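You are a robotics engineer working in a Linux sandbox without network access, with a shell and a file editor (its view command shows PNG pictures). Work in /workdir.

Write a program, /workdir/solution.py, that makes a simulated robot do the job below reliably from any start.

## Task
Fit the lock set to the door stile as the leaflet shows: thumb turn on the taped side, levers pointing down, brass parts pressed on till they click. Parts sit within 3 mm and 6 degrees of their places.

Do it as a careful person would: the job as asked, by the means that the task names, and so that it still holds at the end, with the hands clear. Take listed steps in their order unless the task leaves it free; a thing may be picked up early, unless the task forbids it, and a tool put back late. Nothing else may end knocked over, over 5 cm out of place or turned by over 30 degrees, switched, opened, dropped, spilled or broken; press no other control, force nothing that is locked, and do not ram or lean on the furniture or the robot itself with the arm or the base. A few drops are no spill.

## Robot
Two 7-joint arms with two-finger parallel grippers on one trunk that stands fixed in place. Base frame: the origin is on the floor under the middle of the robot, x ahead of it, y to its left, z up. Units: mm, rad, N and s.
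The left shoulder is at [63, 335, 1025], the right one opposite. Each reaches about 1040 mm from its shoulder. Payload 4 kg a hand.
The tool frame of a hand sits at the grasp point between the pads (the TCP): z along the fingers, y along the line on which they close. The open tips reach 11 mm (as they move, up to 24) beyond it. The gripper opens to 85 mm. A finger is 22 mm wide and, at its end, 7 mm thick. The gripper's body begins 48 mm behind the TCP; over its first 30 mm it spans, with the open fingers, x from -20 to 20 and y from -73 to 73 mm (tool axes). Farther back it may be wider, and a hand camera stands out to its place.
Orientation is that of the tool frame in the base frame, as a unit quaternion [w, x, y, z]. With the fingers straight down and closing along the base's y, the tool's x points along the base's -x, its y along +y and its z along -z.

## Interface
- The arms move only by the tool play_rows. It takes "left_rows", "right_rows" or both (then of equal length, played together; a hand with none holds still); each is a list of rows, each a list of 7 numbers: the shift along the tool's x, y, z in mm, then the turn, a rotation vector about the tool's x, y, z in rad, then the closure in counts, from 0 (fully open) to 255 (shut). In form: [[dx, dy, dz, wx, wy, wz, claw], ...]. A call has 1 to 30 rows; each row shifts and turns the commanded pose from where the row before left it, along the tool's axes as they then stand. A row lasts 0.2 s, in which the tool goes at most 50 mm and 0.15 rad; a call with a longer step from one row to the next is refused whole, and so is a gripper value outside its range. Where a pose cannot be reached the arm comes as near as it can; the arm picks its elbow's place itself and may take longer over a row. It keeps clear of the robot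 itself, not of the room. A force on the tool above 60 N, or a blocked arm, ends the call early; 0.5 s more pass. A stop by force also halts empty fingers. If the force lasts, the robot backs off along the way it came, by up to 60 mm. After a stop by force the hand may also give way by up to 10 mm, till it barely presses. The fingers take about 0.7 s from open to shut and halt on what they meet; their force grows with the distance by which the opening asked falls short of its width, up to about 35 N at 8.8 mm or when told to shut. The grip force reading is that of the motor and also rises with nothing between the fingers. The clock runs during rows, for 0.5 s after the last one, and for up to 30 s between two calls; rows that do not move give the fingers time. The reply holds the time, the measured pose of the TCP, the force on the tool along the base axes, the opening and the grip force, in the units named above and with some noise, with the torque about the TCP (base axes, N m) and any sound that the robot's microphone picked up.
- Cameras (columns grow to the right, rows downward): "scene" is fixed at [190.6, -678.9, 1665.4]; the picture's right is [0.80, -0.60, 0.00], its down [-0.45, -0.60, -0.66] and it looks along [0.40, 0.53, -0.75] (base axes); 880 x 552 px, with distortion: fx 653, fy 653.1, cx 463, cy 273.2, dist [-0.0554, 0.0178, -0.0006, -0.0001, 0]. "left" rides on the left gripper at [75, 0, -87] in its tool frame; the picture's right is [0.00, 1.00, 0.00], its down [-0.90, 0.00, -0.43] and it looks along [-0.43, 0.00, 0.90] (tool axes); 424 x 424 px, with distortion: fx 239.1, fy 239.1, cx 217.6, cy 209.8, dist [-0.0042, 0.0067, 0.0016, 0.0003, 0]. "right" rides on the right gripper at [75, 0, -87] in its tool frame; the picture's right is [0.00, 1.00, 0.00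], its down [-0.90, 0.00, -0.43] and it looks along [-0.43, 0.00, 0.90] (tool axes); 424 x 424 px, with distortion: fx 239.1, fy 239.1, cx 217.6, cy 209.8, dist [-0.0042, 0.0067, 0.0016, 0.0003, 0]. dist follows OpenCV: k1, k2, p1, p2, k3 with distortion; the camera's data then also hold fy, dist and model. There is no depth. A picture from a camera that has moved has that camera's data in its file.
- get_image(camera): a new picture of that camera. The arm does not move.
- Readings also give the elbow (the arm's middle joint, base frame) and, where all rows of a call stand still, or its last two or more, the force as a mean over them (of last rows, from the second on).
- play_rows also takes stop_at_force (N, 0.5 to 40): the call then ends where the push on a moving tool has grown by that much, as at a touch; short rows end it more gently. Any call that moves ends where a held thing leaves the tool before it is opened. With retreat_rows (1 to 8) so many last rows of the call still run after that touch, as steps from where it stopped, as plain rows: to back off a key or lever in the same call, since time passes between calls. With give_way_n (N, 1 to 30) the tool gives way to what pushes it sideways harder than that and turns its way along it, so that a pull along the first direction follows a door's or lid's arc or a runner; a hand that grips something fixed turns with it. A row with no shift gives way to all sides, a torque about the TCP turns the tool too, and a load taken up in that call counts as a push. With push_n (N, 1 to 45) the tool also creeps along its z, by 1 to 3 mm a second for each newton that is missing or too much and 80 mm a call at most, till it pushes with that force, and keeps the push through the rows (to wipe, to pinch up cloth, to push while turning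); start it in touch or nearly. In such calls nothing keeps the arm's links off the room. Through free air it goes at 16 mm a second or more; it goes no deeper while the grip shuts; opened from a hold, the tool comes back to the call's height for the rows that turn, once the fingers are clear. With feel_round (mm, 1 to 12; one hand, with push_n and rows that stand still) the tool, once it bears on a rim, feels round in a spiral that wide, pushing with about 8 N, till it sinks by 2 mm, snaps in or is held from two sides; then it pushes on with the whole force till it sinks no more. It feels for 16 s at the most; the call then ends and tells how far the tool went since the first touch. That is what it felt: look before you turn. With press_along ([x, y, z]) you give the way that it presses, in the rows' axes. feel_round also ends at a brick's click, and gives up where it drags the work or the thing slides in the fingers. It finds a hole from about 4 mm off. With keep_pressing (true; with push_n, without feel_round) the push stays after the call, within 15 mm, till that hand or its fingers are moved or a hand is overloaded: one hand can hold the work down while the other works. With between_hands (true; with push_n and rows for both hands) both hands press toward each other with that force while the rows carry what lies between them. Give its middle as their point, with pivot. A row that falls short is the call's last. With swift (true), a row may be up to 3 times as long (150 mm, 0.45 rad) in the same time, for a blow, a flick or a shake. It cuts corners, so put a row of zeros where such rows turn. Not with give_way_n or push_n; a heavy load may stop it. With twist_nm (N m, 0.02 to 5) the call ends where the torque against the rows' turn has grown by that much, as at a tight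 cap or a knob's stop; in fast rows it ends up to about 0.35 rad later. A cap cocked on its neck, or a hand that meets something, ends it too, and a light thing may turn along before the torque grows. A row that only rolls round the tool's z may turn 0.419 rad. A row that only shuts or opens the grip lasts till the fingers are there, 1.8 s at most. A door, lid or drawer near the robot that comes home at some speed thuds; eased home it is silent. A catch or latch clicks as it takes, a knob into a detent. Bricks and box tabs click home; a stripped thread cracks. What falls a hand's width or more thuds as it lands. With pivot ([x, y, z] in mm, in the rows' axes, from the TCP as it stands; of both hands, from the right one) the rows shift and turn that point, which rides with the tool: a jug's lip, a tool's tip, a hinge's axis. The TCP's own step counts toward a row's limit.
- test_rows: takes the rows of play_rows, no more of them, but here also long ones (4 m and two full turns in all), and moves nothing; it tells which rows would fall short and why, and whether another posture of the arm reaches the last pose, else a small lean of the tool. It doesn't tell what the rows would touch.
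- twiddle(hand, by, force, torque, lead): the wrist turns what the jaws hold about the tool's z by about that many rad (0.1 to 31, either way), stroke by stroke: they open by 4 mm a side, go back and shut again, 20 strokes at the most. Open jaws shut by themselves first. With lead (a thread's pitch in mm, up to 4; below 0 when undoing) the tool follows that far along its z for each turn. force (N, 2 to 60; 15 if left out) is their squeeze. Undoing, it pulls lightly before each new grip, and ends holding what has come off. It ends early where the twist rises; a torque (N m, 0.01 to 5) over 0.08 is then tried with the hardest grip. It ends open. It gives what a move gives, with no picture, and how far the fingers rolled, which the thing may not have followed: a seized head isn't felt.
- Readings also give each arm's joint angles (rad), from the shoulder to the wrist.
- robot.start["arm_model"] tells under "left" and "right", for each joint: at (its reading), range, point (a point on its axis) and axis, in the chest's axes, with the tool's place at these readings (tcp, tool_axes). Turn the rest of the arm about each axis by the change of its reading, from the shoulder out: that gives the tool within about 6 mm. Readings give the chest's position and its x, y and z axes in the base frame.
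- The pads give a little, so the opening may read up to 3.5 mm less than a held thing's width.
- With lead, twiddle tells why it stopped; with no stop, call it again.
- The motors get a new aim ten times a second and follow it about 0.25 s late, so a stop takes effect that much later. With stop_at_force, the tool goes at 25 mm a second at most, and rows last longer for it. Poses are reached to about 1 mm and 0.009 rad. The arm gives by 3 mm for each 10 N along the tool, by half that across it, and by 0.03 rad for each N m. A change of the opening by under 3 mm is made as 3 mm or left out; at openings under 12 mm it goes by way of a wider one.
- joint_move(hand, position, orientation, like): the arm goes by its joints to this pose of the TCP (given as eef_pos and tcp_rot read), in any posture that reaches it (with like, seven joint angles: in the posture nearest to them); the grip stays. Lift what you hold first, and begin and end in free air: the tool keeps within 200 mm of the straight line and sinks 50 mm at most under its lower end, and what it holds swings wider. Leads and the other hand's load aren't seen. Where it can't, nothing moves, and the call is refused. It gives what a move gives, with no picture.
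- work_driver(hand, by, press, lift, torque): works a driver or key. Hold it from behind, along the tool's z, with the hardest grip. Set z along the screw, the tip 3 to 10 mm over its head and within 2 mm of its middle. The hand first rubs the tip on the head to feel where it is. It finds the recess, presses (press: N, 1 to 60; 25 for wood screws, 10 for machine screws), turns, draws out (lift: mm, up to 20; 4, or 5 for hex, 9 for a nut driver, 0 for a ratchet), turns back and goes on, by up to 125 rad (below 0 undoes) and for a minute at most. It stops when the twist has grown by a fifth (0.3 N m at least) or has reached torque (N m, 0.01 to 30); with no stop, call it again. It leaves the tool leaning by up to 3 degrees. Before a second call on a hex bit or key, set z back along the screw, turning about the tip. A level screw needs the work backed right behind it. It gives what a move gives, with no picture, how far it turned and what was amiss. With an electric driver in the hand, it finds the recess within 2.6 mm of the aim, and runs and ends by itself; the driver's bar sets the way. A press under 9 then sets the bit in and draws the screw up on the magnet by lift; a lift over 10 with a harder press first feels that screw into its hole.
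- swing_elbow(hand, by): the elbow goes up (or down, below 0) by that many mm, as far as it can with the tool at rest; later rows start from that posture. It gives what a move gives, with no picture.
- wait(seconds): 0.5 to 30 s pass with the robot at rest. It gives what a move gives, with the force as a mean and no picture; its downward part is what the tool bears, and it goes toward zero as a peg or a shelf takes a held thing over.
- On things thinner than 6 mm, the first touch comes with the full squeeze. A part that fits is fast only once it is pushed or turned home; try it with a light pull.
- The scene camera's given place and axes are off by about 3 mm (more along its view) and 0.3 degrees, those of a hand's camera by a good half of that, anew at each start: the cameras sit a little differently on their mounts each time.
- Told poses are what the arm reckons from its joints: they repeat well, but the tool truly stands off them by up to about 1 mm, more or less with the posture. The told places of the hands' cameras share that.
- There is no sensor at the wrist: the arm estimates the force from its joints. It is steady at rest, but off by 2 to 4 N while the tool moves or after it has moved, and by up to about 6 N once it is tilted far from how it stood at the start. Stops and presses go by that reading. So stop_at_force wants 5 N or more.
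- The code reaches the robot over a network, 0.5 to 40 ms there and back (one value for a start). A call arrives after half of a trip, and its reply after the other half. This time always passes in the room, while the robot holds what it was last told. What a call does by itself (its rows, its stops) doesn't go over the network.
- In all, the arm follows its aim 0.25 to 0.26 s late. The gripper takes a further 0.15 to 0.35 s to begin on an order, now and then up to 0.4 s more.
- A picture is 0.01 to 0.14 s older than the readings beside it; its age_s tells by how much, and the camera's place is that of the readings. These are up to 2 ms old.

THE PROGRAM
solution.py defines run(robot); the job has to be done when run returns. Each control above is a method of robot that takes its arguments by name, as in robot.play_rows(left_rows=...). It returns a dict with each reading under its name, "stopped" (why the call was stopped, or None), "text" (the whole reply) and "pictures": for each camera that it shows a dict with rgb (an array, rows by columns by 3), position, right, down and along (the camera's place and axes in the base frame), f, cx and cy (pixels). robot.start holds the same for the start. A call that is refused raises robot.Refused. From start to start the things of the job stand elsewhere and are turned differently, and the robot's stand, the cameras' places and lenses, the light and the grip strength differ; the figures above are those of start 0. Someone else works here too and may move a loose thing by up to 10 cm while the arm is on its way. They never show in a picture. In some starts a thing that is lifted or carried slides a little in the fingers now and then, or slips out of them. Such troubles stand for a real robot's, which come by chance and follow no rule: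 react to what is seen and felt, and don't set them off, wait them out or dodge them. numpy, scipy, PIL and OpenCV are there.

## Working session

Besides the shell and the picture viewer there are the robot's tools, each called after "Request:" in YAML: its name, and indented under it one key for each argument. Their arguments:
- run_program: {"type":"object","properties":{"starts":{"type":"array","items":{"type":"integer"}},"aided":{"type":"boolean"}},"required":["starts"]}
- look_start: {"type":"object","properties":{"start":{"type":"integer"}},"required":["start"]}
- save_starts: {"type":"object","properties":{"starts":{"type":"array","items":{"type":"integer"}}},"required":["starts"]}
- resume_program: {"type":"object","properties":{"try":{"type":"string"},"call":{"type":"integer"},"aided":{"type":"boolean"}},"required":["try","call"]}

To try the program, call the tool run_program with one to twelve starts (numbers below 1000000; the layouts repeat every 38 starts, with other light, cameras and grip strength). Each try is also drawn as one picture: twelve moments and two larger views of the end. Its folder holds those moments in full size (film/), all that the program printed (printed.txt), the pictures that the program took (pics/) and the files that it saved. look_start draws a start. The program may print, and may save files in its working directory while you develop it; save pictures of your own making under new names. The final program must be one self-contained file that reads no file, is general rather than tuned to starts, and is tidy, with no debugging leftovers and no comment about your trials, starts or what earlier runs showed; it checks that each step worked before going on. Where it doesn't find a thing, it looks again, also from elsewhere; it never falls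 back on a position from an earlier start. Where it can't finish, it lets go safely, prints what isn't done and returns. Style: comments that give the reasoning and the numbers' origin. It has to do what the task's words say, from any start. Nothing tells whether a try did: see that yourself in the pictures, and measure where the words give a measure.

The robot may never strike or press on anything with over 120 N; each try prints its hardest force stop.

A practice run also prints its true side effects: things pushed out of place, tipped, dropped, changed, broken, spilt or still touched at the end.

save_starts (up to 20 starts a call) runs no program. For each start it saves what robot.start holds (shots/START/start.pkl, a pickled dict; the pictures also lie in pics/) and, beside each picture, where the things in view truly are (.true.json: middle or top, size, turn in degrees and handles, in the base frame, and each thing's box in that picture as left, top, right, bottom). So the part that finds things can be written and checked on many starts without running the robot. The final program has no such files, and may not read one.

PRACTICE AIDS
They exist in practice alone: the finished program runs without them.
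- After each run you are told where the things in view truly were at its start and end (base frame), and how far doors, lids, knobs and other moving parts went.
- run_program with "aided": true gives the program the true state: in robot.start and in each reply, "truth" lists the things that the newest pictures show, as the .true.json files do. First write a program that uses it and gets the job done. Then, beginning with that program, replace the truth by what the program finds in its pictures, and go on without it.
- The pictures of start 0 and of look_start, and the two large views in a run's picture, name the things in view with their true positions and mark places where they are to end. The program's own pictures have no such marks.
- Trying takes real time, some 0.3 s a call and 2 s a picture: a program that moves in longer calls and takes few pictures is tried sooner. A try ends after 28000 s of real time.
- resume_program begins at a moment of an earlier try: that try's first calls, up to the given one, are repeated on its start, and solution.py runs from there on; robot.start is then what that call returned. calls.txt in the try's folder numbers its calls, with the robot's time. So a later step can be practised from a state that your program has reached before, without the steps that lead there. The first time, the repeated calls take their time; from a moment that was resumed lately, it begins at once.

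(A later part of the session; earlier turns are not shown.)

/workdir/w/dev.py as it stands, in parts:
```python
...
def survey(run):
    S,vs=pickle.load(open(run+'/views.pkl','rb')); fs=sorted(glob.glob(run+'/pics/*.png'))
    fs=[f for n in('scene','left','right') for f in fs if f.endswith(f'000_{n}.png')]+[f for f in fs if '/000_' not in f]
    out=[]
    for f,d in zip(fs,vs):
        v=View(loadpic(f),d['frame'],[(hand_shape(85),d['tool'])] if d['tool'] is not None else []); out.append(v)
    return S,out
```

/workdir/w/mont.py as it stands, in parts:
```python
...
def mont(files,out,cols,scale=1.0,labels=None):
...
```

```bash
cd /workdir && cat w/dev.py w/x0.py w/e7.py w/truth.py w/build.sh
```

```text
import sys,glob,json,pickle,os
sys.path.insert(0,'/workdir/w')
for _f in sorted(glob.glob('/workdir/src/[a-y]_*.py')): exec(compile(open(_f).read(),_f,'exec'))
from mont import mont
from vt import loadpic,save,grid
def qpose(p,q): return pose(p,Rotation.from_quat([q[1],q[2],q[3],q[0]]).as_matrix())
def overlay(view,items,S=3,crop=None,gamma=1.0,screens=()):
    im=cv2.resize(np.clip(view.rgb,0,255),None,fx=S,fy=S,interpolation=cv2.INTER_CUBIC)
    im=(255*(np.clip(im,0,255)/255)**gamma).astype(np.uint8); allp=[]
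    for model,T in items:
        tr=Trace(view,model,T,3,screens)
        if not tr.count: continue
        m,w,_=tr.match(T,0.8); allp.append(tr.pixels)
        for u,ww in zip(tr.pixels,w):
            cv2.circle(im,tuple(np.round(((u+.5)*S-.5)*16).astype(int)),14,(0,255,0) if ww>0.4 else (255,0,0),-1,cv2.LINE_AA,4)
    if crop is not None and allp:
        p=np.vstack(allp); lo=np.maximum(p.min(0)-crop,0)*S; hi=(p.max(0)+crop)*S
        im=im[int(lo[1]):int(hi[1]),int(lo[0]):int(hi[0])]
    return np.ascontiguousarray(im)
def fitshape(build,p0,obs,slack,iters=(4,3,2,1.3,1,0.8,0.8),psig=3.0):
    """obs: list of [T,[views]]; fits shape params shared and poses"""
    p=np.array(p0,float); starts=[o[0].copy() for o in obs]
    st=1/np.maximum(np.multiply(slack,[1,1,1,DEG,DEG,DEG]),1e-6)**2
    for w in iters:
      for rep in range(2):
        n=len(p); H=np.eye(n)/psig**2; g=(np.array(p0)-p)/psig**2; blocks=[]
        for o,s0 in zip(obs,starts):
            T=o[0]; off=inv(s0)@T
            A=np.diag(st); b=-st*np.r_[off[:3,3],rotvec(off)]; C=np.zeros((6,n))
            for v in o[1]:
                tr=Trace(v,build(p),T,np.ceil(2*w+1))
                if not tr.count: continue
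                miss,wt,sl=tr.match(T,w); sl=sl@T[:3,:3]; J=np.hstack([sl,np.cross(tr.local,sl)]); wt=wt/(1.5*w)**2
                eye=apply(inv(T),v.eye); step=3.0*np.linalg.norm(eye)/v.focal[0]
                P0=np.vstack([e[0] for s in build(p) if s.drawn for e in s.edges(eye,step)])
                from scipy.spatial import cKDTree
                idx=cKDTree(P0).query(tr.local)[1]; Jp=np.zeros((tr.count,n))
                for k in range(n):
                    for eps in (1e-4,-1e-4):
                        q=p.copy(); q[k]+=eps
                        P1=np.vstack([e[0] for s in build(q) if s.drawn for e in s.edges(eye,step)])
                        if len(P1)==len(P0): Jp[:,k]=(((P1-P0)[idx]/eps)*sl).sum(1); break
                A+=J.T@(wt[:,None]*J); b+=J.T@(wt*miss); C+=J.T@(wt[:,None]*Jp); H+=Jp.T@(wt[:,None]*Jp); g+=Jp.T@(wt*miss)
            Ai=np.linalg.inv(A); H-=C.T@Ai@C; g-=C.T@Ai@b; blocks.append((Ai,b,C))
        dp=np.linalg.solve(H,g); p+=dp
        for o,(Ai,b,C) in zip(obs,blocks):
            s=Ai@(b-C@dp); o[0]=o[0]@shift(*s[:3])@turn(s[3:])
    return p,np.sqrt(np.diag(np.linalg.inv(H)))
np.set_printoptions(precision=2,suppress=True,linewidth=160)
def calib(pic):
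    v=View(pic,MOUNT); T=scan(OPEN_HAND,np.eye(4),[v],spread(4,4,6,0.5)); T,sc=fit(OPEN_HAND,T,[v],[1.5,1.5,2,.15,.15,.15],reach=2.5)
    return inv(T)@MOUNT,sc
class Run:
    def __init__(s,name):
        s.dir=glob.glob(f'/workdir/runs/{name}*')[0]; s.fix={}; s.mount={}; s.told={}
        st=int(s.dir.split('start')[-1])
        f=f'/workdir/shots/{st}/start.pkl'
        d=pickle.load(open(f,'rb'))
        for h in('left','right'):
            s.told[h]=inv(qpose(d[h+'_eef_pos'],d[h+'_tcp_rot']))@View(d['pictures'][h]).frame
            s.mount[h],sc=calib(d['pictures'][h])
    def files(s,h): return sorted(glob.glob(f'{s.dir}/pics/*_{h}.png'))
    def view(s,n,h,width=85):
        pic=loadpic(f'{s.dir}/pics/{n:03d}_{h}.png' if isinstance(n,int) else n)
        if h=='scene': return View(pic)
        tool=View(pic).frame@inv(s.told[h]); v=View(pic,tool@s.mount[h],[(hand_shape(width),tool)]); v.tool=tool
        return v
def ortho(v,T,xr,yr,res):
    xs=np.arange(xr[0],xr[1],res); ys=np.arange(yr[0],yr[1],res)
    P=apply(T,np.stack([*np.meshgrid(xs,ys),np.zeros((len(ys),len(xs)))],-1))
    uv=v.project(P).astype(np.float32)
    return grid(np.clip(cv2.remap(v.rgb,uv[...,0],uv[...,1],cv2.INTER_CUBIC),0,255).astype(np.uint8),xr,yr,res)
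class Fake:
    class Refused(Exception): pass
    def __init__(s,st=0): s.start=pickle.load(open(f'/workdir/shots/{st}/start.pkl','rb'))
def setj(arm,q):
    T=arm.chain(q)[2][0]; r=arm.rig.reading; x,y,z,w=Rotation.from_matrix(T[:3,:3]).as_quat()
    r[arm.name+'_joint angles']=list(q); r[arm.name+'_eef_pos']=list(T[:3,3]); r[arm.name+'_tcp_rot']=[w,x,y,z]; arm.aimed=T
def survey(run):
    S,vs=pickle.load(open(run+'/views.pkl','rb')); fs=sorted(glob.glob(run+'/pics/*.png'))
    fs=[f for n in('scene','left','right') for f in fs if f.endswith(f'000_{n}.png')]+[f for f in fs if '/000_' not in f]
    out=[]
    for f,d in zip(fs,vs):
        v=View(loadpic(f),d['frame'],[(hand_shape(85),d['tool'])] if d['tool'] is not None else []); out.append(v)
    return S,out
import pickle, os
np.set_printoptions(precision=2,suppress=True,linewidth=160)
_order=Rig.order
def order(self,control,**a):
    st=_order(self,control,**a); self.n=getattr(self,'n',0)+1
    extra=[l for l in self.reading['text'].split('\n') if not l.startswith(('left_','right_','chest','time','left joints','right joints','stops so far'))]
    extra=[l.split(';')[0].replace('the force on the tool changed by as much as was asked','force') for l in extra]
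    if st or extra: print('  #',self.n,control,extra)
    return st
Rig.order=order
_pic=Rig.picture
def picture(self,c): self.n=getattr(self,'n',0)+1; return _pic(self,c)
Rig.picture=picture
ST=shift(670,-100,920)
OBS=[(Box((-250,450),(-675,675),(-300,-180)),ST),(Box((-130,130),(-22,22),(-180,0)),ST),(Box((-2000,2000),(-900,-700),(-900,900)),ST)]
def travel(arm,T,then=()):
    t=arm.rig.reading['time']; n=arm.rig.n; arm.travel(T,then); print('travel',arm.name,arm.joints,'calls',arm.rig.n-n,'dt',round(arm.rig.reading['time']-t,1))
def park(arm): travel(arm,pose((400,arm.side*380,1150),down(-arm.side*0.0+arm.side*0.5)[:3,:3]))
def rep(arm,tag,T):
    D=inv(T)@arm.at; print(tag,'off',D[:3,3],rotvec(D)/DEG,'F',T[:3,:3].T@arm.force,'w',arm.width,'n',arm.rig.n)
def setup(robot):
    d=pickle.load(open('/workdir/shots/0/start.pkl','rb'))
    if 'arm_model' not in robot.start: robot.start['arm_model']=d['arm_model']
    rig=Rig(robot); rig.n=0; rig.fixed['s']=OBS
    r=rig.reading; rig.reading=d
    for a in(rig.left,rig.right): a.calibrate(d['pictures'][a.name])
    rig.reading=r
    for a in(rig.left,rig.right): a.claw=255 if r[a.name+'_gripper_force']>10 else int(round(255*(1-a.width/85)))
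    return rig
def viewpose(target,axes,d):
    T=pose(axes=axes[:3,:3]); C=T@MOUNT; T[:3,3]=np.asarray(target)-C[:3,2]*d-C[:3,3]; return T
def down(yaw,tilt=0): return turn(Z,yaw)@aim((0,0,0),-Z,-X)@turn(Y,-tilt)
def grip_at(p,axes,width,over):
    T=pose(p,axes[:3,:3]); return T@shift(z=over-tip_reach(width))
def inhand(arm,model,H,slack=(2,1,2,3,3,3)):
    arm.rest(); v=arm.look(); T,sc=fit(model,v.tool@H,[v],slack,reach=5); D=inv(v.tool@H)@T; print('inhand',D[:3,3],rotvec(D)/DEG,round(sc,2)); return inv(v.tool)@T,v
def state(arm,goal,H,tag):
    D=inv(goal)@arm.at@H; print(tag,D[:3,3],rotvec(D)/DEG,'F',goal[:3,:3].T@arm.force,'w',arm.width,'n',arm.rig.n); return D
def stile_guesses(view):
    xs, ys = np.arange(200, 1100, 2.0), np.arange(-600, 600, 2.0)
    points = np.stack([*np.meshgrid(xs, ys), np.full((len(ys), len(xs)), 920.0)], -1)
    rgb = view.colours(view.project(points))
    light = np.log(rgb[..., 0] + 20)
    rim = cv2.blur(light, (100, 3))
    merit = np.minimum(np.roll(rim, 8, 0), np.roll(rim, -8, 0)) - cv2.blur(light, (50, 4))
    merit *= cv2.blur(view.sees(points).astype(np.float32), (100, 20)) > 0.5
    merit *= cv2.blur((rgb[..., 0] - rgb[..., 2]) / (rgb[..., 0] + 20), (100, 20)) > 0.03
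    for _ in range(2):
        i, j = np.unravel_index(merit.argmax(), merit.shape)
        merit[max(i - 15, 0):i + 15, max(j - 40, 0):j + 40] = 0
        yield shift(xs[j], ys[i], 920)
def look_at(arm,point,dist):
    best=None
    for slant in(0,12,24,36):
        for az in (range(0,360,45) if slant else [0]):
            back=(turn(Z,az*DEG)@turn(Y,slant*DEG))[:3,2]
            for roll in range(0,360,45):
                C=aim(point+dist*back,-back,turn(Z,roll*DEG)[:3,0])@turn(X,-9*DEG)
                T=C@inv(arm.mount); g,c=arm.options([T])
                if len(g):
                    c=(c+.15*np.abs(g-arm.joints).sum(1)).min()+slant*.03
                    if best is None or c<best[0]: best=(c,T)
        if best and best[0]<(slant+12)*.03+.3: break
    travel(arm,best[1]); arm.rest(); return arm.look()
def run(robot):
    rig=Rig(robot); rig.n=0; views=[View(robot.start['pictures']['scene'])]
    for arm in rig.arms:
        pic=robot.start['pictures'][arm.name]; sc=arm.calibrate(pic); views.append(View(pic,arm.at@arm.mount,[(hand_shape(85),arm.at)]))
    c=[]
    for v in views:
        for T in stile_guesses(v):
            T=scan(STILE,T,[v],spread(24,6,0,2,[turn(Z,a*DEG) for a in(-4,-2,0,2,4)])); c.append(fit(STILE,T,views,[3,3,.5,.1,.1,3],reach=4))
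    S,q=max(c,key=lambda a:a[1])
    rig.fixed['s']=[(b,S) for b,_ in OBS]
    for arm in rig.arms:
        views.append(look_at(arm,apply(S,(0,arm.side*240,-180)),520))
    views.append(View(rig.picture('scene')))
    pickle.dump((S,[dict(frame=v.frame,focal=v.focal,centre=v.centre,lens=v.lens,tool=v.screens[0][1] if v.screens else None) for v in views]),open('views.pkl','wb'))
    print(S[:3,3],q)
import json,glob,pickle
def truth(s):
    T={}
    for c in('scene','left','right'):
        for t in json.load(open(f'/workdir/shots/{s}/pics/000_{c}.true.json'))['things']:
            T[(t['name'],tuple(t['centre']))]=t
    return list(T.values())
if __name__=='__main__':
    ab={'mortise lock':'LK','long spindle':'LS','short spindle':'SS','lock faceplate':'FP','lever rose':'RO','red indicator':'IN','thumb turn':'TT','door lever':'LV'}
    for s in range(38):
        T=truth(s)
        T.sort(key=lambda t:(list(ab).index(t['name']) if t['name'] in ab else 99,t['centre'][1]))
        print(s,' '.join(f"{ab.get(t['name'],t['name'])}({t['centre'][0]:.0f},{t['centre'][1]:.0f}"+(f",{t['yaw']:.0f})" if t['name'] not in('lever rose','red indicator') else ')') for t in T if t['name'] not in('short spindle',)), set(t['foot_top_z'][0] for t in T if t['name']=='lever rose'), set(t['tilt'] for t in T))
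#!/bin/bash
# build.sh [experiment.py]: concatenates the sources, plus an experiment that overrides run()
cd /workdir; cat src/[a-z]_*.py "$@" > solution.py; python3 -m py_compile solution.py
```

```bash
cd /workdir && cat w/e2.py w/e3.py w/e4.py; cat w/mont.py w/vt.py w/pm.py
```

```text
def run(robot):
    rig=setup(robot); L,R=rig.left,rig.right
    lean=30*DEG
    ax=aim((0,0,0),(0,np.sin(lean),-np.cos(lean)),Y)
    travel(R,viewpose(apply(ST,(0,-22,-40)),aim((0,0,0),(0,1,-0.6),Z),220)); R.rest(); v=R.look()
    S,sc=fit(STILE,ST,[v],(2,2,2,.1,.1,1),reach=5); print('stile',S[:3,3],rotvec(S)/DEG,sc)
    travel(R,viewpose(apply(ST,(0,-120,-40)),ax,220)); R.rest(); v=R.look()
    S2,sc=fit(STILE,ST,[v],(2,2,2,.1,.1,1),reach=5); print('stile',S2[:3,3],rotvec(S2)/DEG,sc)
    for model,half,at,x,off in((LONG_SPINDLE,54,(635,-457,764),LEVER_X,(0,0,0)),(SHORT_SPINDLE,38,(576,-448,763),TURN_X,(1.5,0,1.5))):
        # spindle frame: z toward the stile, x up
        P=aim(at,turn(Z,81*DEG)[:3,0],Z)
        G=aim((0,0,-half+9),(-np.cos(lean),0,np.sin(lean)),Z)@shift(z=7-tip_reach(8))
        travel(R,viewpose(at,P@G,170)); R.rest(); v=R.look()
        P,sc=fit(model,P,[v],(.3,2,2,2,.1,.1),reach=5); print('spindle',P[:3,3],P[:3,2],sc)
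        R.open_to(28); R.glide(shift(z=40)@P@G); R.settle(P@G); R.open_to(0); R.rest(); rep(R,'gripped',P@G); H=inv(R.at)@P
        R.glide(shift(z=100)@P@G,step=12); R.rest(); v=R.look()
        T,sc=fit(model,v.tool@H,[v],(1,.3,2,.5,3,.5),reach=5); D=inv(v.tool@H)@T; print('inhand',D[:3,3],rotvec(D)/DEG,sc)
        goal=shift(*off)@S@aim((x,0,BOSS_Z),Y,Z)
        pre=goal@shift(z=-29-half-5)
        travel(R,pre@shift(z=-40)@inv(H),[goal@inv(H)]); R.settle(pre@inv(H)); R.rest(3); rep(R,'pre',pre@inv(H)); R.look()
        end=goal@shift(z=-14)
        st=R.glide(end@inv(H),step=5,stop_at_force=6); R.rest(3); D=inv(goal)@R.at@H; print('in',D[:3,3],R.force,st)
        if st:
            R.play(np.zeros((3,6)),push_n=8,feel_round=4,press_along=H[:3,2].tolist()); D=inv(goal)@R.at@H; print('felt',D[:3,3],R.force,rig.reading['time'])
            st=R.glide(R.at@H@shift(z=-14-D[2,3])@inv(H),step=5,stop_at_force=10); R.rest(3); D=inv(goal)@R.at@H; print('in',D[:3,3],R.force,st)
        R.open_to(24); R.glide(shift(y=-40)@R.aimed); R.open_to(0)
        push=goal@shift(z=-half)@pose(axes=G[:3,:3])@shift(x=-10,z=1-tip_reach(0))
        R.settle(shift(y=-22)@push); st=R.glide(push,step=4,stop_at_force=10); R.rest(3); rep(R,'pushed',push)
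        R.glide(shift(y=-60,z=60)@R.aimed); R.open_to(85); R.rest(); v=R.look()
        T,sc=fit(model,goal,[v],(.5,.5,4,.5,.5,.5),reach=8,screens=[(STILE,S)]); D=inv(goal)@T; print('placed',D[:3,3],rotvec(D)/DEG,sc, rig.n)
    park(R); print('STEP',rig.n)
def run(robot):
    rig=setup(robot); L,R=rig.left,rig.right
    lean=15*DEG
    P=shift(692,-464,763)@turn(Z,78*DEG)
    G=aim((0,0,-5),(np.sin(lean),0,-np.cos(lean)),X)@shift(x=11,z=-tip_reach(24)); G[0,3]-=6
    travel(R,viewpose(P[:3,3],P@G,200)); R.rest(); v=R.look()
    P,sc=fit(FACEPLATE,P,[v],(2,2,.3,.1,.1,2),reach=5); print('plate',P[:3,3],yaw_of(P)/DEG,sc)
    R.open_to(44); R.glide(shift(z=40)@P@G); R.settle(P@G); R.open_to(0); R.rest(); rep(R,'gripped',P@G); H=inv(R.at)@P
    R.glide(shift(z=100)@P@G,step=12); H,v=inhand(R,FACEPLATE,H,(1,1,1,2,2,.5))
    travel(R,shift(z=70)@ST@inv(H),[ST@inv(H)]); H,v=inhand(R,FACEPLATE,H,(1,1,1,2,2,.5))
    S,sc=fit(STILE,ST,[v],(2,2,1,.1,.1,.5),reach=5,screens=[(FACEPLATE,v.tool@H)]); print('stile',S[:3,3],rotvec(S)/DEG,sc)
    R.settle(shift(z=24)@S@inv(H)); R.rest(); R.look(); state(R,S,H,'pre')
    st=R.glide(shift(z=5.5)@S@inv(H),step=4,stop_at_force=6); R.rest(3); state(R,S,H,'down')
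    R.open_to(40); R.glide(shift(z=50)@R.aimed); R.open_to(85); R.rest(); v=R.look()
    T,sc=fit(FACEPLATE,S,[v],(1,1,3,2,2,.5),reach=5,screens=[(STILE,S)]); D=inv(S)@T; print('placed',D[:3,3],rotvec(D)/DEG,sc)
    R.open_to(0)
    push=S@aim((-9,0,0),(np.sin(lean),0,-np.cos(lean)),X)@shift(x=11,z=-tip_reach(0))
    R.glide(shift(z=10)@push); R.rest(3); rep(R,'above',push)
    R.glide(push); 
    for f in(20,25,30,35,40):
        R.play(np.zeros((5,6)),push_n=f,press_along=(push[:3,:3].T@-Z).tolist()); rep(R,'press %d'%f,push)
    R.glide(shift(z=60)@push); R.open_to(85); R.look(); park(R); print('STEP',rig.n)
    for arm,model,P,top,width in((L,INDICATOR,shift(774,208,740)@turn(Z,0),9.2,24),(R,THUMB_TURN,shift(490,-188,740)@turn(Z,99*DEG),18,6)):
        lean=(15 if arm is L else 0)*DEG; side=arm.side
        G=aim((0,0,top+1+11*np.sin(lean)),(np.sin(lean),0,-np.cos(lean)),X)@shift(z=-tip_reach(width))
        travel(arm,viewpose(apply(P,(0,0,15)),P@G,170)); arm.rest(); v=arm.look()
        P,sc=fit(model,P,[v],(2,2,.5,.1,.1,3 if arm is R else .01),reach=5); print('part',P[:3,3],yaw_of(P)/DEG,sc)
        arm.open_to(width+24); arm.glide(shift(z=40)@P@G); arm.settle(P@G); arm.open_to(0); arm.rest(); rep(arm,'gripped',P@G); H=inv(arm.at)@P
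        arm.glide(shift(z=120)@P@G,step=12); H,v=inhand(arm,model,H,(1,1,1,2,2,.01))
        roll=turn(Z,np.pi if lean else 0)
        goal=ST@seat(side,TURN_X)@roll
        travel(arm,goal@shift(z=90)@inv(H),[goal@inv(H)]); H,v=inhand(arm,model,H,(1,1,1,2,2,.01))
        S,sc=fit(STILE,ST,[v],(2,2,2,.1,.1,.5),reach=5,screens=[(model,v.tool@H)]); print('stile',S[:3,3],rotvec(S)/DEG,sc)
        goal=S@seat(side,TURN_X)@roll
        arm.settle(goal@shift(z=24)@inv(H)); arm.rest(3); arm.look(); state(arm,goal,H,'pre')
        st=arm.glide(goal@shift(z=-8)@inv(H),step=3,stop_at_force=6); arm.rest(3); D=state(arm,goal,H,'touch')
        if D[2,3]>3:
            arm.play(np.zeros((3,6)),push_n=8,feel_round=3,press_along=(-H[:3,2]).tolist()); D=state(arm,goal,H,'felt')
        for f in(10,15,20,25,30,35):
            arm.play(np.zeros((5,6)),push_n=f,press_along=(-H[:3,2]).tolist()); D=state(arm,goal,H,'press %d'%f)
        arm.glide(goal@shift(z=3)@inv(H),step=3); arm.rest(3); D=state(arm,goal,H,'pull')
        arm.glide(goal@inv(H),step=3)
        arm.open_to(width+24); arm.glide(goal@shift(z=80)@inv(H)); arm.open_to(85); arm.rest(); v=arm.look()
        T,sc=fit(model,goal,[v],(1,1,3,2,2,3),reach=5); D=inv(goal)@T; print('placed',D[:3,3],rotvec(D)/DEG,sc)
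        park(arm); print('STEP',rig.n)
def mount(arm,model,H,x,z0,clear,width,off=(0,0)):
    rig=arm.rig; side=arm.side
    goal=ST@seat(side,x)@shift(z=z0)
    travel(arm,goal@shift(z=90)@inv(H),[goal@inv(H)]); H2,v=inhand(arm,model,H,(1,.1,1,.1,2,.01))
    S,sc=fit(STILE,ST,[v],(2,2,2,.1,.1,.5),reach=5,screens=[(model,v.tool@H)]); print('stile',S[:3,3],rotvec(S)/DEG,sc)
    H=H2; goal=S@seat(side,x)@shift(*off,z0)
    arm.settle(goal@shift(z=clear)@inv(H)); arm.rest(3); arm.look(); state(arm,goal,H,'pre')
    st=arm.glide(goal@shift(z=-8)@inv(H),step=3,stop_at_force=6); D=state(arm,goal,H,'touch')
    for k in range(2):
      if D[2,3]>3:
        arm.play(np.zeros((3,6)),push_n=8,feel_round=3,press_along=(-H[:3,2]).tolist()); D=state(arm,goal,H,'felt')
    for f in(10,15,20,25,30,35):
        arm.play(np.zeros((5,6)),push_n=f,press_along=(-H[:3,2]).tolist()); D=state(arm,goal,H,'press %d'%f)
        if 'snap' in rig.reading['text']: print({k:v for k,v in rig.reading.items() if not k.startswith(('left','right','text','chest'))}); break
    for k in range(4):
        arm.play([np.r_[H[:3,2]*4,0,0,0],np.zeros(6),np.zeros(6)]); D=state(arm,goal,H,'pull')
        if (goal[:3,:3].T@arm.force)[2]<-3: break
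    arm.open_to(width+24); arm.glide(goal@shift(z=80)@inv(H)); arm.open_to(85); arm.rest(); v=arm.look()
    T,sc=fit(model,goal,[v],(1,1,3,2,2,3),reach=5); D=inv(goal)@T; print('placed',D[:3,3],rotvec(D)/DEG,sc); print('STEP',rig.n)
def pick(arm,model,P,G,width,slack=(2,2,.5,.1,.1,3)):
    travel(arm,viewpose(apply(P@G,(0,0,20)),P@G,180)); arm.rest(); v=arm.look()
    P,sc=fit(model,P,[v],slack,reach=5); print('part',P[:3,3],yaw_of(P)/DEG,sc)
    arm.open_to(width+24); arm.glide(shift(z=40)@P@G); arm.settle(P@G); arm.open_to(0); arm.rest(); rep(arm,'gripped',P@G); H=inv(arm.at)@P
    arm.glide(shift(z=120)@P@G,step=12); print('F',arm.force); return H
def run(robot):
    rig=setup(robot); L,R=rig.left,rig.right
    H=pick(R,THUMB_TURN,shift(490,-188,740)@turn(Z,99*DEG),aim((0,0,21.5),-Z,X)@shift(z=-tip_reach(8)),8)
    mount(R,THUMB_TURN,H,TURN_X,0,24,8)
    H=pick(R,ROSE,shift(681,-224,740)@turn(Z,90*DEG),aim((0,0,2),-Z,X)@shift(z=-tip_reach(50)),50,(2,2,.5,.1,.1,.01))
    mount(R,ROSE,H,LEVER_X,0,40,50,off=(1,1))
    park(R)
    # lever on the left: handle toward the robot
    P0=pose((712,39,749.5))@turn(Z,-35*DEG)@aim((0,0,0),Y,X)@shift(45,0,-29)
    lean=15*DEG
    G=aim((-58,7.5-11*np.sin(lean),NECK),(np.sin(lean),np.cos(lean),0),X)@shift(z=-tip_reach(19))
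    H=pick(L,LEVER,P0,G,19,(3,.3,3,.1,5,.1)); H,v=inhand(L,LEVER,H,(2,1,.2,.1,.1,3))
    GB=aim((-3,0,22),-Z,X)@shift(z=-tip_reach(19))
    best=[]
    for yaw in range(-60,61,30):
      for pitch in range(-60,61,30):
        for roll in(-45,-20,0,20,45):
            P=shift(520,0,1120)@turn(Z,yaw*DEG)@turn(Y,pitch*DEG)@turn(X,roll*DEG)@aim((0,0,0),(0,-1,1),-X)@shift(30,0,-NECK)
            a,ca=L.options([P@inv(H),P@inv(H)@shift(z=-60)],False); b,cb=R.options([P@GB@shift(z=-70),P@GB],False)
            if len(a) and len(b): best.append((ca.min()+cb.min()+.001*(abs(yaw)+abs(pitch)+abs(roll)),yaw,pitch,roll,P))
    best.sort(key=lambda t:t[0]); print(len(best),[tuple(np.round(b[:4],2).tolist()) for b in best[:8]]); P=best[0][4]
    travel(L,P@inv(H)); travel(R,P@GB@shift(z=-70),[P@GB]); R.rest(); v=R.look()
    P2,sc=fit(LEVER,L.at@H,[v],(2,2,2,2,2,2),reach=5,screens=[(hand_shape(19),L.at)]); D=inv(L.at@H)@P2; print('seen',D[:3,3],rotvec(D)/DEG,sc)
    R.open_to(45); R.settle(P2@GB); R.look(); R.open_to(0); R.rest(); rep(R,'took',P2@GB); print(L.force); HB=inv(R.at)@P2
    L.open_to(45); L.glide(L.at@shift(z=-60)); L.open_to(85); L.look(); inhand(R,LEVER,HB,(1,.1,1,.1,2,.01)); park(L); print('STEP',rig.n)
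    mount(R,LEVER,HB,LEVER_X,10,30,19)
    park(R)
import sys
from PIL import Image, ImageDraw
def mont(files,out,cols,scale=1.0,labels=None):
    ims=[Image.open(f).convert('RGB') if isinstance(f,str) else Image.fromarray(f) for f in files]
    w=max(i.width for i in ims);h=max(i.height for i in ims)
    w2,h2=int(w*scale),int(h*scale)
    rows=(len(ims)+cols-1)//cols
    M=Image.new('RGB',(w2*cols,h2*rows))
    for k,i in enumerate(ims):
        j=i.resize((int(i.width*scale),int(i.height*scale)),Image.LANCZOS)
        if labels: ImageDraw.Draw(j).text((3,3),str(labels[k]),fill=(255,0,0))
        M.paste(j,((k%cols)*w2,(k//cols)*h2))
    M.save(out)
if __name__=='__main__':
    mont(sys.argv[4:],sys.argv[1],int(sys.argv[2]),float(sys.argv[3]),[s[-22:] for s in sys.argv[4:]])
import numpy as np, cv2, json, sys
sys.path.insert(0,'/workdir/w')
from mont import mont
from scipy.spatial.transform import Rotation as Rot
def loadpic(png):
    d=json.load(open(png[:-4]+'.json')); d['rgb']=np.ascontiguousarray(cv2.imread(png)[:,:,::-1]); return d
class Cam:
    def __init__(s,d):
        if isinstance(d,str): d=loadpic(d)
        s.d=d; s.rgb=d['rgb']; s.p=np.array(d['position'],float)
        M=np.array([d['right'],d['down'],d['along']],float); u,_,v=np.linalg.svd(M); s.M=u@v
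        s.f=np.array([d['f'],d.get('fy',d['f'])]); s.c=np.array([d['cx'],d['cy']]); s.k=np.array(d.get('dist',[0]*5),float)
    def proj(s,P):
        Q=(np.asarray(P,float)-s.p)@s.M.T; x=Q[...,0]/Q[...,2]; y=Q[...,1]/Q[...,2]
        k1,k2,p1,p2,k3=s.k; r=x*x+y*y; g=1+r*(k1+r*(k2+r*k3))
        return np.stack([x*g+2*p1*x*y+p2*(r+2*x*x),y*g+p1*(r+2*y*y)+2*p2*x*y],-1)*s.f+s.c
    def ray(s,uv):
        uv=np.asarray(uv,float); K=np.array([[s.f[0],0,s.c[0]],[0,s.f[1],s.c[1]],[0,0,1]])
        n=cv2.undistortPoints(uv.reshape(-1,1,2),K,s.k).reshape(uv.shape)
        d=np.concatenate([n,np.ones(n.shape[:-1]+(1,))],-1)@s.M
        return d/np.linalg.norm(d,axis=-1,keepdims=True)
    def onz(s,uv,z):
        d=s.ray(uv); return s.p+d*((z-s.p[2])/d[...,2:3])
    def ortho(s,o,ex,ey,xr,yr,res):
        xs=np.arange(xr[0],xr[1],res); ys=np.arange(yr[0],yr[1],res)
        P=np.asarray(o,float)+xs[None,:,None]*np.asarray(ex,float)+ys[:,None,None]*np.asarray(ey,float)
        uv=s.proj(P).astype(np.float32)
        return cv2.remap(s.rgb,uv[...,0],uv[...,1],cv2.INTER_CUBIC)
def tri(obs):
    A=np.zeros((3,3));b=np.zeros(3)
    for c,uv in obs:
        d=c.ray(uv); N=np.eye(3)-np.outer(d,d); A+=N; b+=N@c.p
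    P=np.linalg.solve(A,b); return P,[np.round(c.proj(P)-uv,1) for c,uv in obs]
def grid(im,xr,yr,res,st=10):
    im=im.copy()
    for x in range(int(np.ceil(xr[0]/st))*st,int(xr[1]),st):
        u=int(round((x-xr[0])/res)); im[:8,u]=(255,0,0); im[::8,u]=(255,0,0)
        if x%(2*st)==0: cv2.putText(im,str(x),(u-10,18),0,0.35,(255,0,0))
    for y in range(int(np.ceil(yr[0]/st))*st,int(yr[1]),st):
        v=int(round((y-yr[0])/res))
        if v>=im.shape[0]: continue
        im[v,:8]=(255,0,0); im[v,::8]=(255,0,0)
        cv2.putText(im,str(y),(9,v+3),0,0.35,(255,0,0))
    return im
def save(im,f='/workdir/w/m.png'): cv2.imwrite(f,im[:,:,::-1])
import sys,glob,os
from PIL import Image
import numpy as np
run=glob.glob(f'/workdir/runs/{sys.argv[1]}*')[0]; size=int(sys.argv[2]); cols=int(sys.argv[3])
fs=[f for f in sorted(glob.glob(run+'/pics/*.png')) if not os.path.basename(f).startswith('000')]
sel=[fs[int(i)] for i in sys.argv[4:]] if len(sys.argv)>4 else fs
ims=[np.array(Image.open(f).convert('RGB').resize((size,size),Image.LANCZOS)) for f in sel]
while len(ims)%cols: ims.append(ims[0]*0)
Image.fromarray(np.vstack([np.hstack(ims[i:i+cols]) for i in range(0,len(ims),cols)])).save('/workdir/w/m.png'); print([os.path.basename(f) for f in sel])
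```

```bash
cd /workdir && cat w/e5.py w/e6.py w/e1.py; python3 w/truth.py; cat shots/1/pics/000_scene.true.json | head -c 2500
```

```text
def run(robot):
    rig=setup(robot); L,R=rig.left,rig.right; rng=np.random.default_rng(1); log=[]
    for arm in(L,R):
        park(rig.other(arm)); n=0
        while n<70:
            z=unit([rng.uniform(-.3,1),-arm.side*rng.uniform(-.4,1.2),-rng.uniform(0,1)])
            T=aim((rng.uniform(350,850),arm.side*rng.uniform(-100,600),rng.uniform(980,1200)),z,rng.normal(size=3))
            g,c=arm.options([T]); g=g[g[:,5]>.3] if len(g) else g
            if not len(g): continue
            g=g[rng.integers(len(g))]; q0=arm.joints
            path=np.linspace(q0,g,30)
            if arm.room(path,arm.carried()).min()<30: continue
            n+=1; x,y,z,w=Rotation.from_matrix(T[:3,:3]).as_quat().tolist(); t=rig.reading['time']
            try: rig.order('joint_move',hand=arm.name,position=T[:3,3].tolist(),orientation=[w,x,y,z],like=g.tolist()); ok=True
            except robot.Refused as e: ok=str(e)
            log.append((arm.name,q0,g,arm.joints,ok,arm.chain(path)[2],rig.reading['time']-t,gap(T,arm.at)))
            arm.aimed=arm.at
    pickle.dump(log,open('log.pkl','wb'))
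import time
def run(robot):
    t0=time.time(); rig=setup(robot); L,R=rig.left,rig.right
    def tm(tag,f):
        t=time.time(); s=rig.reading['time']; f(); print(tag,round(time.time()-t,2),'sim',round(rig.reading['time']-s,1))
    print('begin',t0%1000, os.cpu_count())
    tm('park',lambda:park(R))
    tm('short',lambda:R.travel(shift(x=50)@R.at))
    tm('short',lambda:R.travel(shift(x=50)@R.at))
    tm('long',lambda:R.travel(R.at@turn(Z,2.5) if R.joints[6]>0 else R.at@turn(Z,-2.5)))
    tm('rows30',lambda:R.play([[2,0,0,0,0,0]]*30))
    tm('rows1',lambda:R.play([[-2,0,0,0,0,0]]*1))
    tm('rows1',lambda:R.play([[-2,0,0,0,0,0]]*1))
    tm('pic',lambda:R.look()); tm('pic',lambda:R.look()); tm('scene',lambda:rig.picture('scene'))
    tm('test',lambda:print(robot.test_rows(right_rows=[[100,0,0,0,0,1,0],[900,0,0,0,0,0,0]])['text']))
    print('end',time.time()%1000)
def run(robot):
    rig=setup(robot); L,R=rig.left,rig.right
    park(R)
    LK=shift(538,296,829)@turn(Z,36*DEG)
    G=grip_at((41,0,7.5),down(np.pi,-35*DEG),10,0)
    travel(L,viewpose(ST[:3,3],down(np.pi,-35*DEG),230)); L.rest(); v=L.look()
    S,sc=fit(STILE,ST,[v],(2,2,1,.1,.1,1),reach=5); print('stile',S[:3,3],rotvec(S)/DEG,sc)
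    travel(L,viewpose(LK[:3,3],LK@G,190)); L.rest(); v=L.look()
    LK,sc=fit(LOCK,LK,[v],(2,2,.5,.1,.1,2),reach=5); print('lock',LK[:3,3],yaw_of(LK)/DEG,sc)
    L.open_to(30); L.glide(shift(z=40)@LK@G); L.settle(LK@G); rep(L,'at',LK@G); L.open_to(0); L.rest(); rep(L,'gripped',LK@G); H=inv(L.at)@LK
    L.glide(shift(z=130)@LK@G,step=12); L.rest(3); print('F',L.force); v=L.look()
    T,sc=fit(LOCK,v.tool@H,[v],(2,.3,2,.5,3,.5),reach=5); D=inv(v.tool@H)@T; print('inhand',D[:3,3],rotvec(D)/DEG,sc)
    L.glide(shift(z=220)@LK@G)
    P=S@shift(z=-3)
    travel(L,shift(z=125)@P@inv(H)); L.rest(3); v=L.look()
    T,sc=fit(LOCK,v.tool@H,[v],(2,.3,2,.5,3,.5),reach=5); D=inv(v.tool@H)@T; print('inhand',D[:3,3],rotvec(D)/DEG,sc)
    travel(R,viewpose(apply(P,(0,0,40)),aim((0,0,0),(0,1,-0.1),Z),260)); R.rest(); R.look()
    L.settle(shift(z=84)@P@inv(H)); L.rest(3); rep(L,'pre',P@inv(H)); L.look(); R.look()
    L.glide(shift(z=-2)@P@inv(H),step=5,stop_at_force=8); L.rest(3); rep(L,'in',P@inv(H)); R.look()
    L.open_to(30); L.glide(shift(z=60)@L.at); L.open_to(85); L.rest(); v=L.look()
    T,sc=fit(LOCK[:4],P,[v],(2,2,2,.5,.5,.5),reach=5); D=inv(P)@T; print('placed',D[:3,3],rotvec(D)/DEG,sc)
    park(L); print('STEP',rig.n)
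0 LK(538,296,-54) LS(635,-457,-99) FP(694,-467,-9) RO(693,-304) RO(681,-224) IN(774,208) TT(490,-188,99) LV(542,-317,162) LV(712,39,145) {740.0} {0, 90}
1 LK(760,331,-72) LS(690,-265,-94) FP(749,-269,-4) RO(641,-59) RO(769,165) IN(495,409) TT(545,-201,6) LV(534,-115,-173) LV(651,198,-143) {740.0} {0, 90}
2 LK(733,217,-101) LS(504,-424,-112) FP(559,-446,-22) RO(640,-174) RO(586,210) IN(474,366) TT(420,-286,-97) LV(526,-187,-147) LV(586,44,150) {740.0} {0, 90}
3 LK(607,121,-53) LS(553,-702,-53) FP(601,-666,37) RO(570,-443) RO(367,-375) IN(531,-228) TT(347,-645,-118) LV(374,-511,149) LV(513,-137,170) lock holder(607,121,-53) {740.0} {0, 90}
4 LK(504,247,-79) LS(559,-449,-57) FP(610,-416,33) RO(618,-146) RO(615,421) IN(637,44) TT(412,-336,-20) LV(484,-160,171) LV(494,118,-155) lock holder(504,247,-79) {740.0} {0, 90}
5 LK(694,383,-57) LS(647,-396,-109) FP(703,-415,-19) RO(441,56) RO(595,84) IN(473,189) TT(806,-55,-34) LV(630,-229,148) LV(664,214,-147) {740.0} {0, 90}
6 LK(690,222,-87) LS(598,-458,-75) FP(655,-442,15) RO(798,-1) RO(899,77) IN(480,-60) TT(553,-199,-45) LV(681,-195,-167) LV(602,121,154) {740.0} {0, 90}
7 LK(694,394,-120) LS(591,-377,-109) FP(648,-396,-19) RO(654,120) RO(704,252) IN(501,136) TT(446,-377,83) LV(608,-184,160) LV(589,243,-171) {740.0} {0, 90}
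8 LK(676,389,-93) LS(709,-290,-107) FP(767,-308,-17) RO(471,-97) RO(468,302) IN(566,311) TT(547,-228,13) LV(587,-53,-158) LV(530,216,166) {740.0} {0, 90}
9 LK(600,284,-91) LS(472,-418,-90) FP(532,-419,0) RO(330,-435) RO(655,16) IN(548,122) TT(559,-186,-123) LV(385,-185,147) LV(389,120,-151) {740.0} {0, 90}
10 LK(528,301,-93) LS(569,-318,-89) FP(629,-316,1) RO(639,90) RO(557,98) IN(405,204) TT(395,-316,-112) LV(457,-136,168) LV(408,116,-169) lock holder(528,301,-93) {740.0} {0, 90}
11 LK(597,402,-90) LS(494,-334,-108) FP(551,-352,-18) RO(395,-134) RO(632,165) IN(759,272) TT(356,94,106) LV(519,-79,174) LV(602,287,-145) {740.0} {0, 90}
12 LK(737,359,-105) LS(552,-403,-109) FP(609,-422,-19) RO(420,-176) RO(467,202) IN(629,248) TT(437,-78,144) LV(614,-99,-166) LV(596,143,171) {740.0} {0, 90}
13 LK(647,294,-112) LS(601,-495,-116) FP(654,-521,-26) RO(596,-256) RO(499,-54) IN(532,119) TT(563,-366,-167) LV(707,-280,-169) LV(698,86,152) {740.0} {0, 90}
14 LK(678,357,-60) LS(548,-460,-82) FP(607,-451,8) RO(476,-158) RO(656,180) IN(487,305) TT(429,-272,110) LV(620,-163,-171) LV(586,39,-144) {740.0} {0, 90}
15 LK(561,516,-92) LS(576,-239,-74) FP(634,-222,16) RO(387,230) RO(620,240) IN(601,378) TT(615,-19,77) LV(512,-71,165) LV(492,284,176) lock holder(561,516,-92) {740.0} {0, 90}
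16 LK(648,383,-63) LS(564,-348,-102) FP(623,-360,-12) RO(383,-19) RO(481,413) IN(708,188) TT(410,122,1) LV(493,-142,161) LV(516,155,145) {740.0} {0, 90}
17 LK(653,258,-105) LS(441,-503,-55) FP(490,-469,35) RO(645,-337) RO(717,11) IN(591,90) TT(548,-259,-125) LV(393,-320,169) LV(365,54,148) lock holder(653,258,-105) {740.0} {0, 90}
18 LK(684,236,-94) LS(549,-441,-110) FP(606,-461,-20) RO(630,-16) RO(381,27) IN(528,42) TT(576,-198,-107) LV(597,-302,175) LV(512,151,171) parts rest(554,-443,-110) {740.0} {0, 90}
19 LK(454,435,-63) LS(390,-321,-81) FP(450,-312,9) RO(550,111) RO(413,188) IN(359,37) TT(440,-152,169) LV(567,-81,178) LV(532,192,-177) lock holder(454,435,-63) {740.0} {0, 90}
20 LK(516,281,-68) LS(539,-383,-90) FP(599,-383,0) RO(616,-148) RO(603,33) IN(691,46) TT(495,-505,144) LV(479,-221,-145) LV(437,100,150) lock holder(516,281,-68) {740.0} {0, 90}
21 LK(491,349,-61) LS(563,-410,-125) FP(612,-445,-35) RO(513,-152) RO(387,-55) IN(610,9) TT(384,-161,-22) LV(508,-254,-179) LV(412,85,-172) lock holder(491,349,-61) {740.0} {0, 90}
22 LK(654,283,-108) LS(549,-403,-96) FP(609,-410,-6) RO(814,-188) RO(695,-151) IN(664,41) TT(492,-44,153) LV(522,-203,-148) LV(516,148,173) {740.0} {0, 90}
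23 LK(682,206,-111) LS(575,-468,-85) FP(635,-463,5) RO(391,-155) RO(571,-9) IN(466,337) TT(625,-201,43) LV(448,-334,-173) LV(418,117,-162) {740.0} {0, 90}
24 LK(737,208,-129) LS(649,-436,-79) FP(708,-424,11) RO(760,-214) RO(583,71) IN(560,324) TT(472,-446,81) LV(491,-270,179) LV(576,207,163) {740.0} {0, 90}
25 LK(556,271,-109) LS(483,-435,-74) FP(541,-418,16) RO(604,-198) RO(362,257) IN(651,129) TT(510,-135,-104) LV(378,-241,159) LV(477,71,-175) lock holder(556,271,-109) {740.0} {0, 90}
26 LK(513,274,-70) LS(529,-392,-121) FP(581,-423,-31) RO(651,-223) RO(446,-69) IN(403,59) TT(660,-140,132) LV(470,-219,-177) LV(557,69,157) {740.0} {0, 90}
27 LK(554,425,-88) LS(605,-405,-95) FP(665,-410,-5) RO(393,-262) RO(351,154) IN(411,259) TT(547,-152,-20) LV(578,-255,-179) LV(459,150,-168) {740.0} {0, 90}
28 LK(501,251,-83) LS(492,-480,-108) FP(549,-499,-18) RO(681,-244) RO(490,121) IN(453,-73) TT(453,-285,160) LV(564,-254,-169) LV(644,7,145) lock holder(501,251,-83) {740.0} {0, 90}
29 LK(669,472,-120) LS(495,-341,-76) FP(553,-326,14) RO(598,-50) RO(693,155) IN(610,325) TT(526,-31,-115) LV(418,-98,148) LV(481,192,-158) {740.0} {0, 90}
30 LK(589,365,-128) LS(429,-418,-100) FP(488,-429,-10) RO(382,-120) RO(601,187) IN(451,118) TT(538,-102,-10) LV(572,-177,173) LV(612,77,-172) lock holder(589,365,-128) {740.0} {0, 90}
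31 LK(542,406,-82) LS(554,-298,-70) FP(610,-277,20) RO(601,-51) RO(450,260) IN(766,315) TT(401,19,-27) LV(533,-136,178) LV(610,221,-148) {740.0} {0, 90}
32 LK(683,410,-69) LS(614,-368,-111) FP(670,-389,-21) RO(796,188) RO(459,324) IN(572,155) TT(758,-90,-12) LV(610,-85,157) LV(583,255,-179) lock holder(683,410,-69) {740.0} {0, 90}
33 LK(678,201,-68) LS(528,-430,-99) FP(588,-439,-9) RO(630,-272) RO(523,276) IN(631,-11) TT(430,-132,80) LV(527,-257,174) LV(505,136,177) lock holder(678,201,-68) {740.0} {0, 90}
34 LK(640,434,-79) LS(609,-389,-99) FP(668,-399,-9) RO(401,-118) RO(701,249) IN(647,117) TT(385,-200,57) LV(540,-161,-178) LV(520,261,148) {740.0} {0, 90}
35 LK(482,303,-117) LS(669,-465,-110) FP(725,-485,-20) RO(508,-417) RO(820,-7) IN(583,3) TT(597,-177,-153) LV(573,-298,-170) LV(589,139,154) lock holder(482,303,-117) {740.0} {0, 90}
36 LK(592,442,-79) LS(665,-258,-58) FP(716,-227,32) RO(433,103) RO(598,179) IN(818,299) TT(437,-28,167) LV(546,-57,-149) LV(467,304,-165) {740.0} {0, 90}
37 LK(715,244,-74) LS(632,-486,-124) FP(682,-520,-34) RO(470,-337) RO(566,-197) IN(538,256) TT(425,-522,-31) LV(641,-305,145) LV(500,126,165) {740.0} {0, 90}
{"time_s": 0.0, "things": [{"name": "mortise lock", "centre": [760.0, 331.0, 799.0], "size": [24.0, 180.0, 102.0], "yaw": -72.0, "tilt": 0, "foot_top_z": [748.0, 850.0], "box": [304, 325, 393, 357]}, {"name": "long spindle", "centre": [690.0, -265.0, 764.0], "size": [108.0, 8.0, 8.0], "yaw": -94.0, "tilt": 0, "foot_top_z": [760.0, 768.0]}, {"name": "short spindle", "centre": [630.0, -261.0, 763.0], "size": [76.0, 6.0, 6.0], "yaw": -94.0, "tilt": 0, "foot_top_z": [760.0, 766.0]}, {"name": "lock faceplate", "centre": [749.0, -269.0, 761.0], "size": [24.0, 180.0, 3.0], "yaw": -4.0, "tilt": 0, "foot_top_z": [760.0, 763.0], "box": [465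, 149, 506, 190]}, {"name": "lever rose", "centre": [641.0, -59.0, 745.0], "size": [50.0, 50.0, 10.0], "yaw": 177.0, "tilt": 0, "foot_top_z": [740.0, 750.0]}, {"name": "lever rose", "centre": [769.0, 165.0, 745.0], "size": [50.0, 50.0, 10.0], "yaw": -150.0, "tilt": 0, "foot_top_z": [740.0, 750.0], "box": [381, 284, 404, 305]}, {"name": "red indicator", "centre": [495.0, 409.0, 750.0], "size": [40.0, 40.0, 21.0], "yaw": -170.0, "tilt": 0, "foot_top_z": [740.0, 761.0], "box": [433, 434, 455, 458]}, {"name": "thumb turn", "centre": [545.0, -201.0, 758.0], "size": [40.0, 40.0, 37.0], "yaw": 6.0, "tilt": 0, "foot_top_z": [740.0, 777.0]}, {"name": "door lever", "centre": [651.0, 198.0, 749.0], "size": [110.0, 19.0, 58.0], "yaw": -143.0, "tilt": 90, "foot_top_z": [740.0, 759.0], "box": [404, 316, 456, 341]}, {"name": "door lever", "centre": [534.0, -115.0, 749.0], "size": [110.0, 19.0, 58.0], "yaw": -173.0, "tilt": 90, "foot_top_z": [740.0, 759.0]}]}
```

View /workdir/start0/pics/000_scene.png

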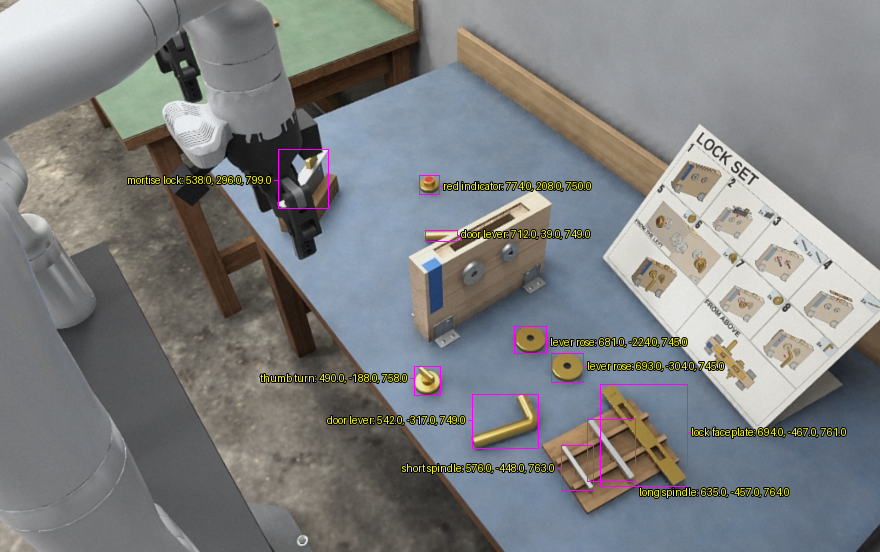

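```bash
cd /workdir && ls runs | tail -15; ls runs/018_start39/ runs/018_start39/pics; cat > w/f1.py <<'EOF'
from dev import *
runs=sorted(glob.glob('/workdir/runs/018_start*'),key=lambda r:int(r.split('start')[-1])%38)
ims=[]
for r in runs[int(sys.argv[1]):int(sys.argv[2])]:
    S,vs=survey(r)
    ims+= [np.clip(vs[i].rgb,0,255).astype(np.uint8) for i in (3,4)]
mont(ims,'/workdir/w/m.png',4,1.0)
EOF
cd w && python3 f1.py 0 6
```

```text
016_start38
016_start76
017_start0
018_start117
018_start156
018_start195
018_start234
018_start273
018_start312
018_start351
018_start39
018_start390
018_start429
018_start468
018_start78
runs/018_start39/:
calls.txt
film
film.png
pics
printed.txt
solution.py
views.pkl

runs/018_start39/pics:
000_left.json
000_left.png
000_right.json
000_right.png
000_scene.json
000_scene.png
004_left.json
004_left.png
008_right.json
008_right.png
009_scene.json
009_scene.png
```

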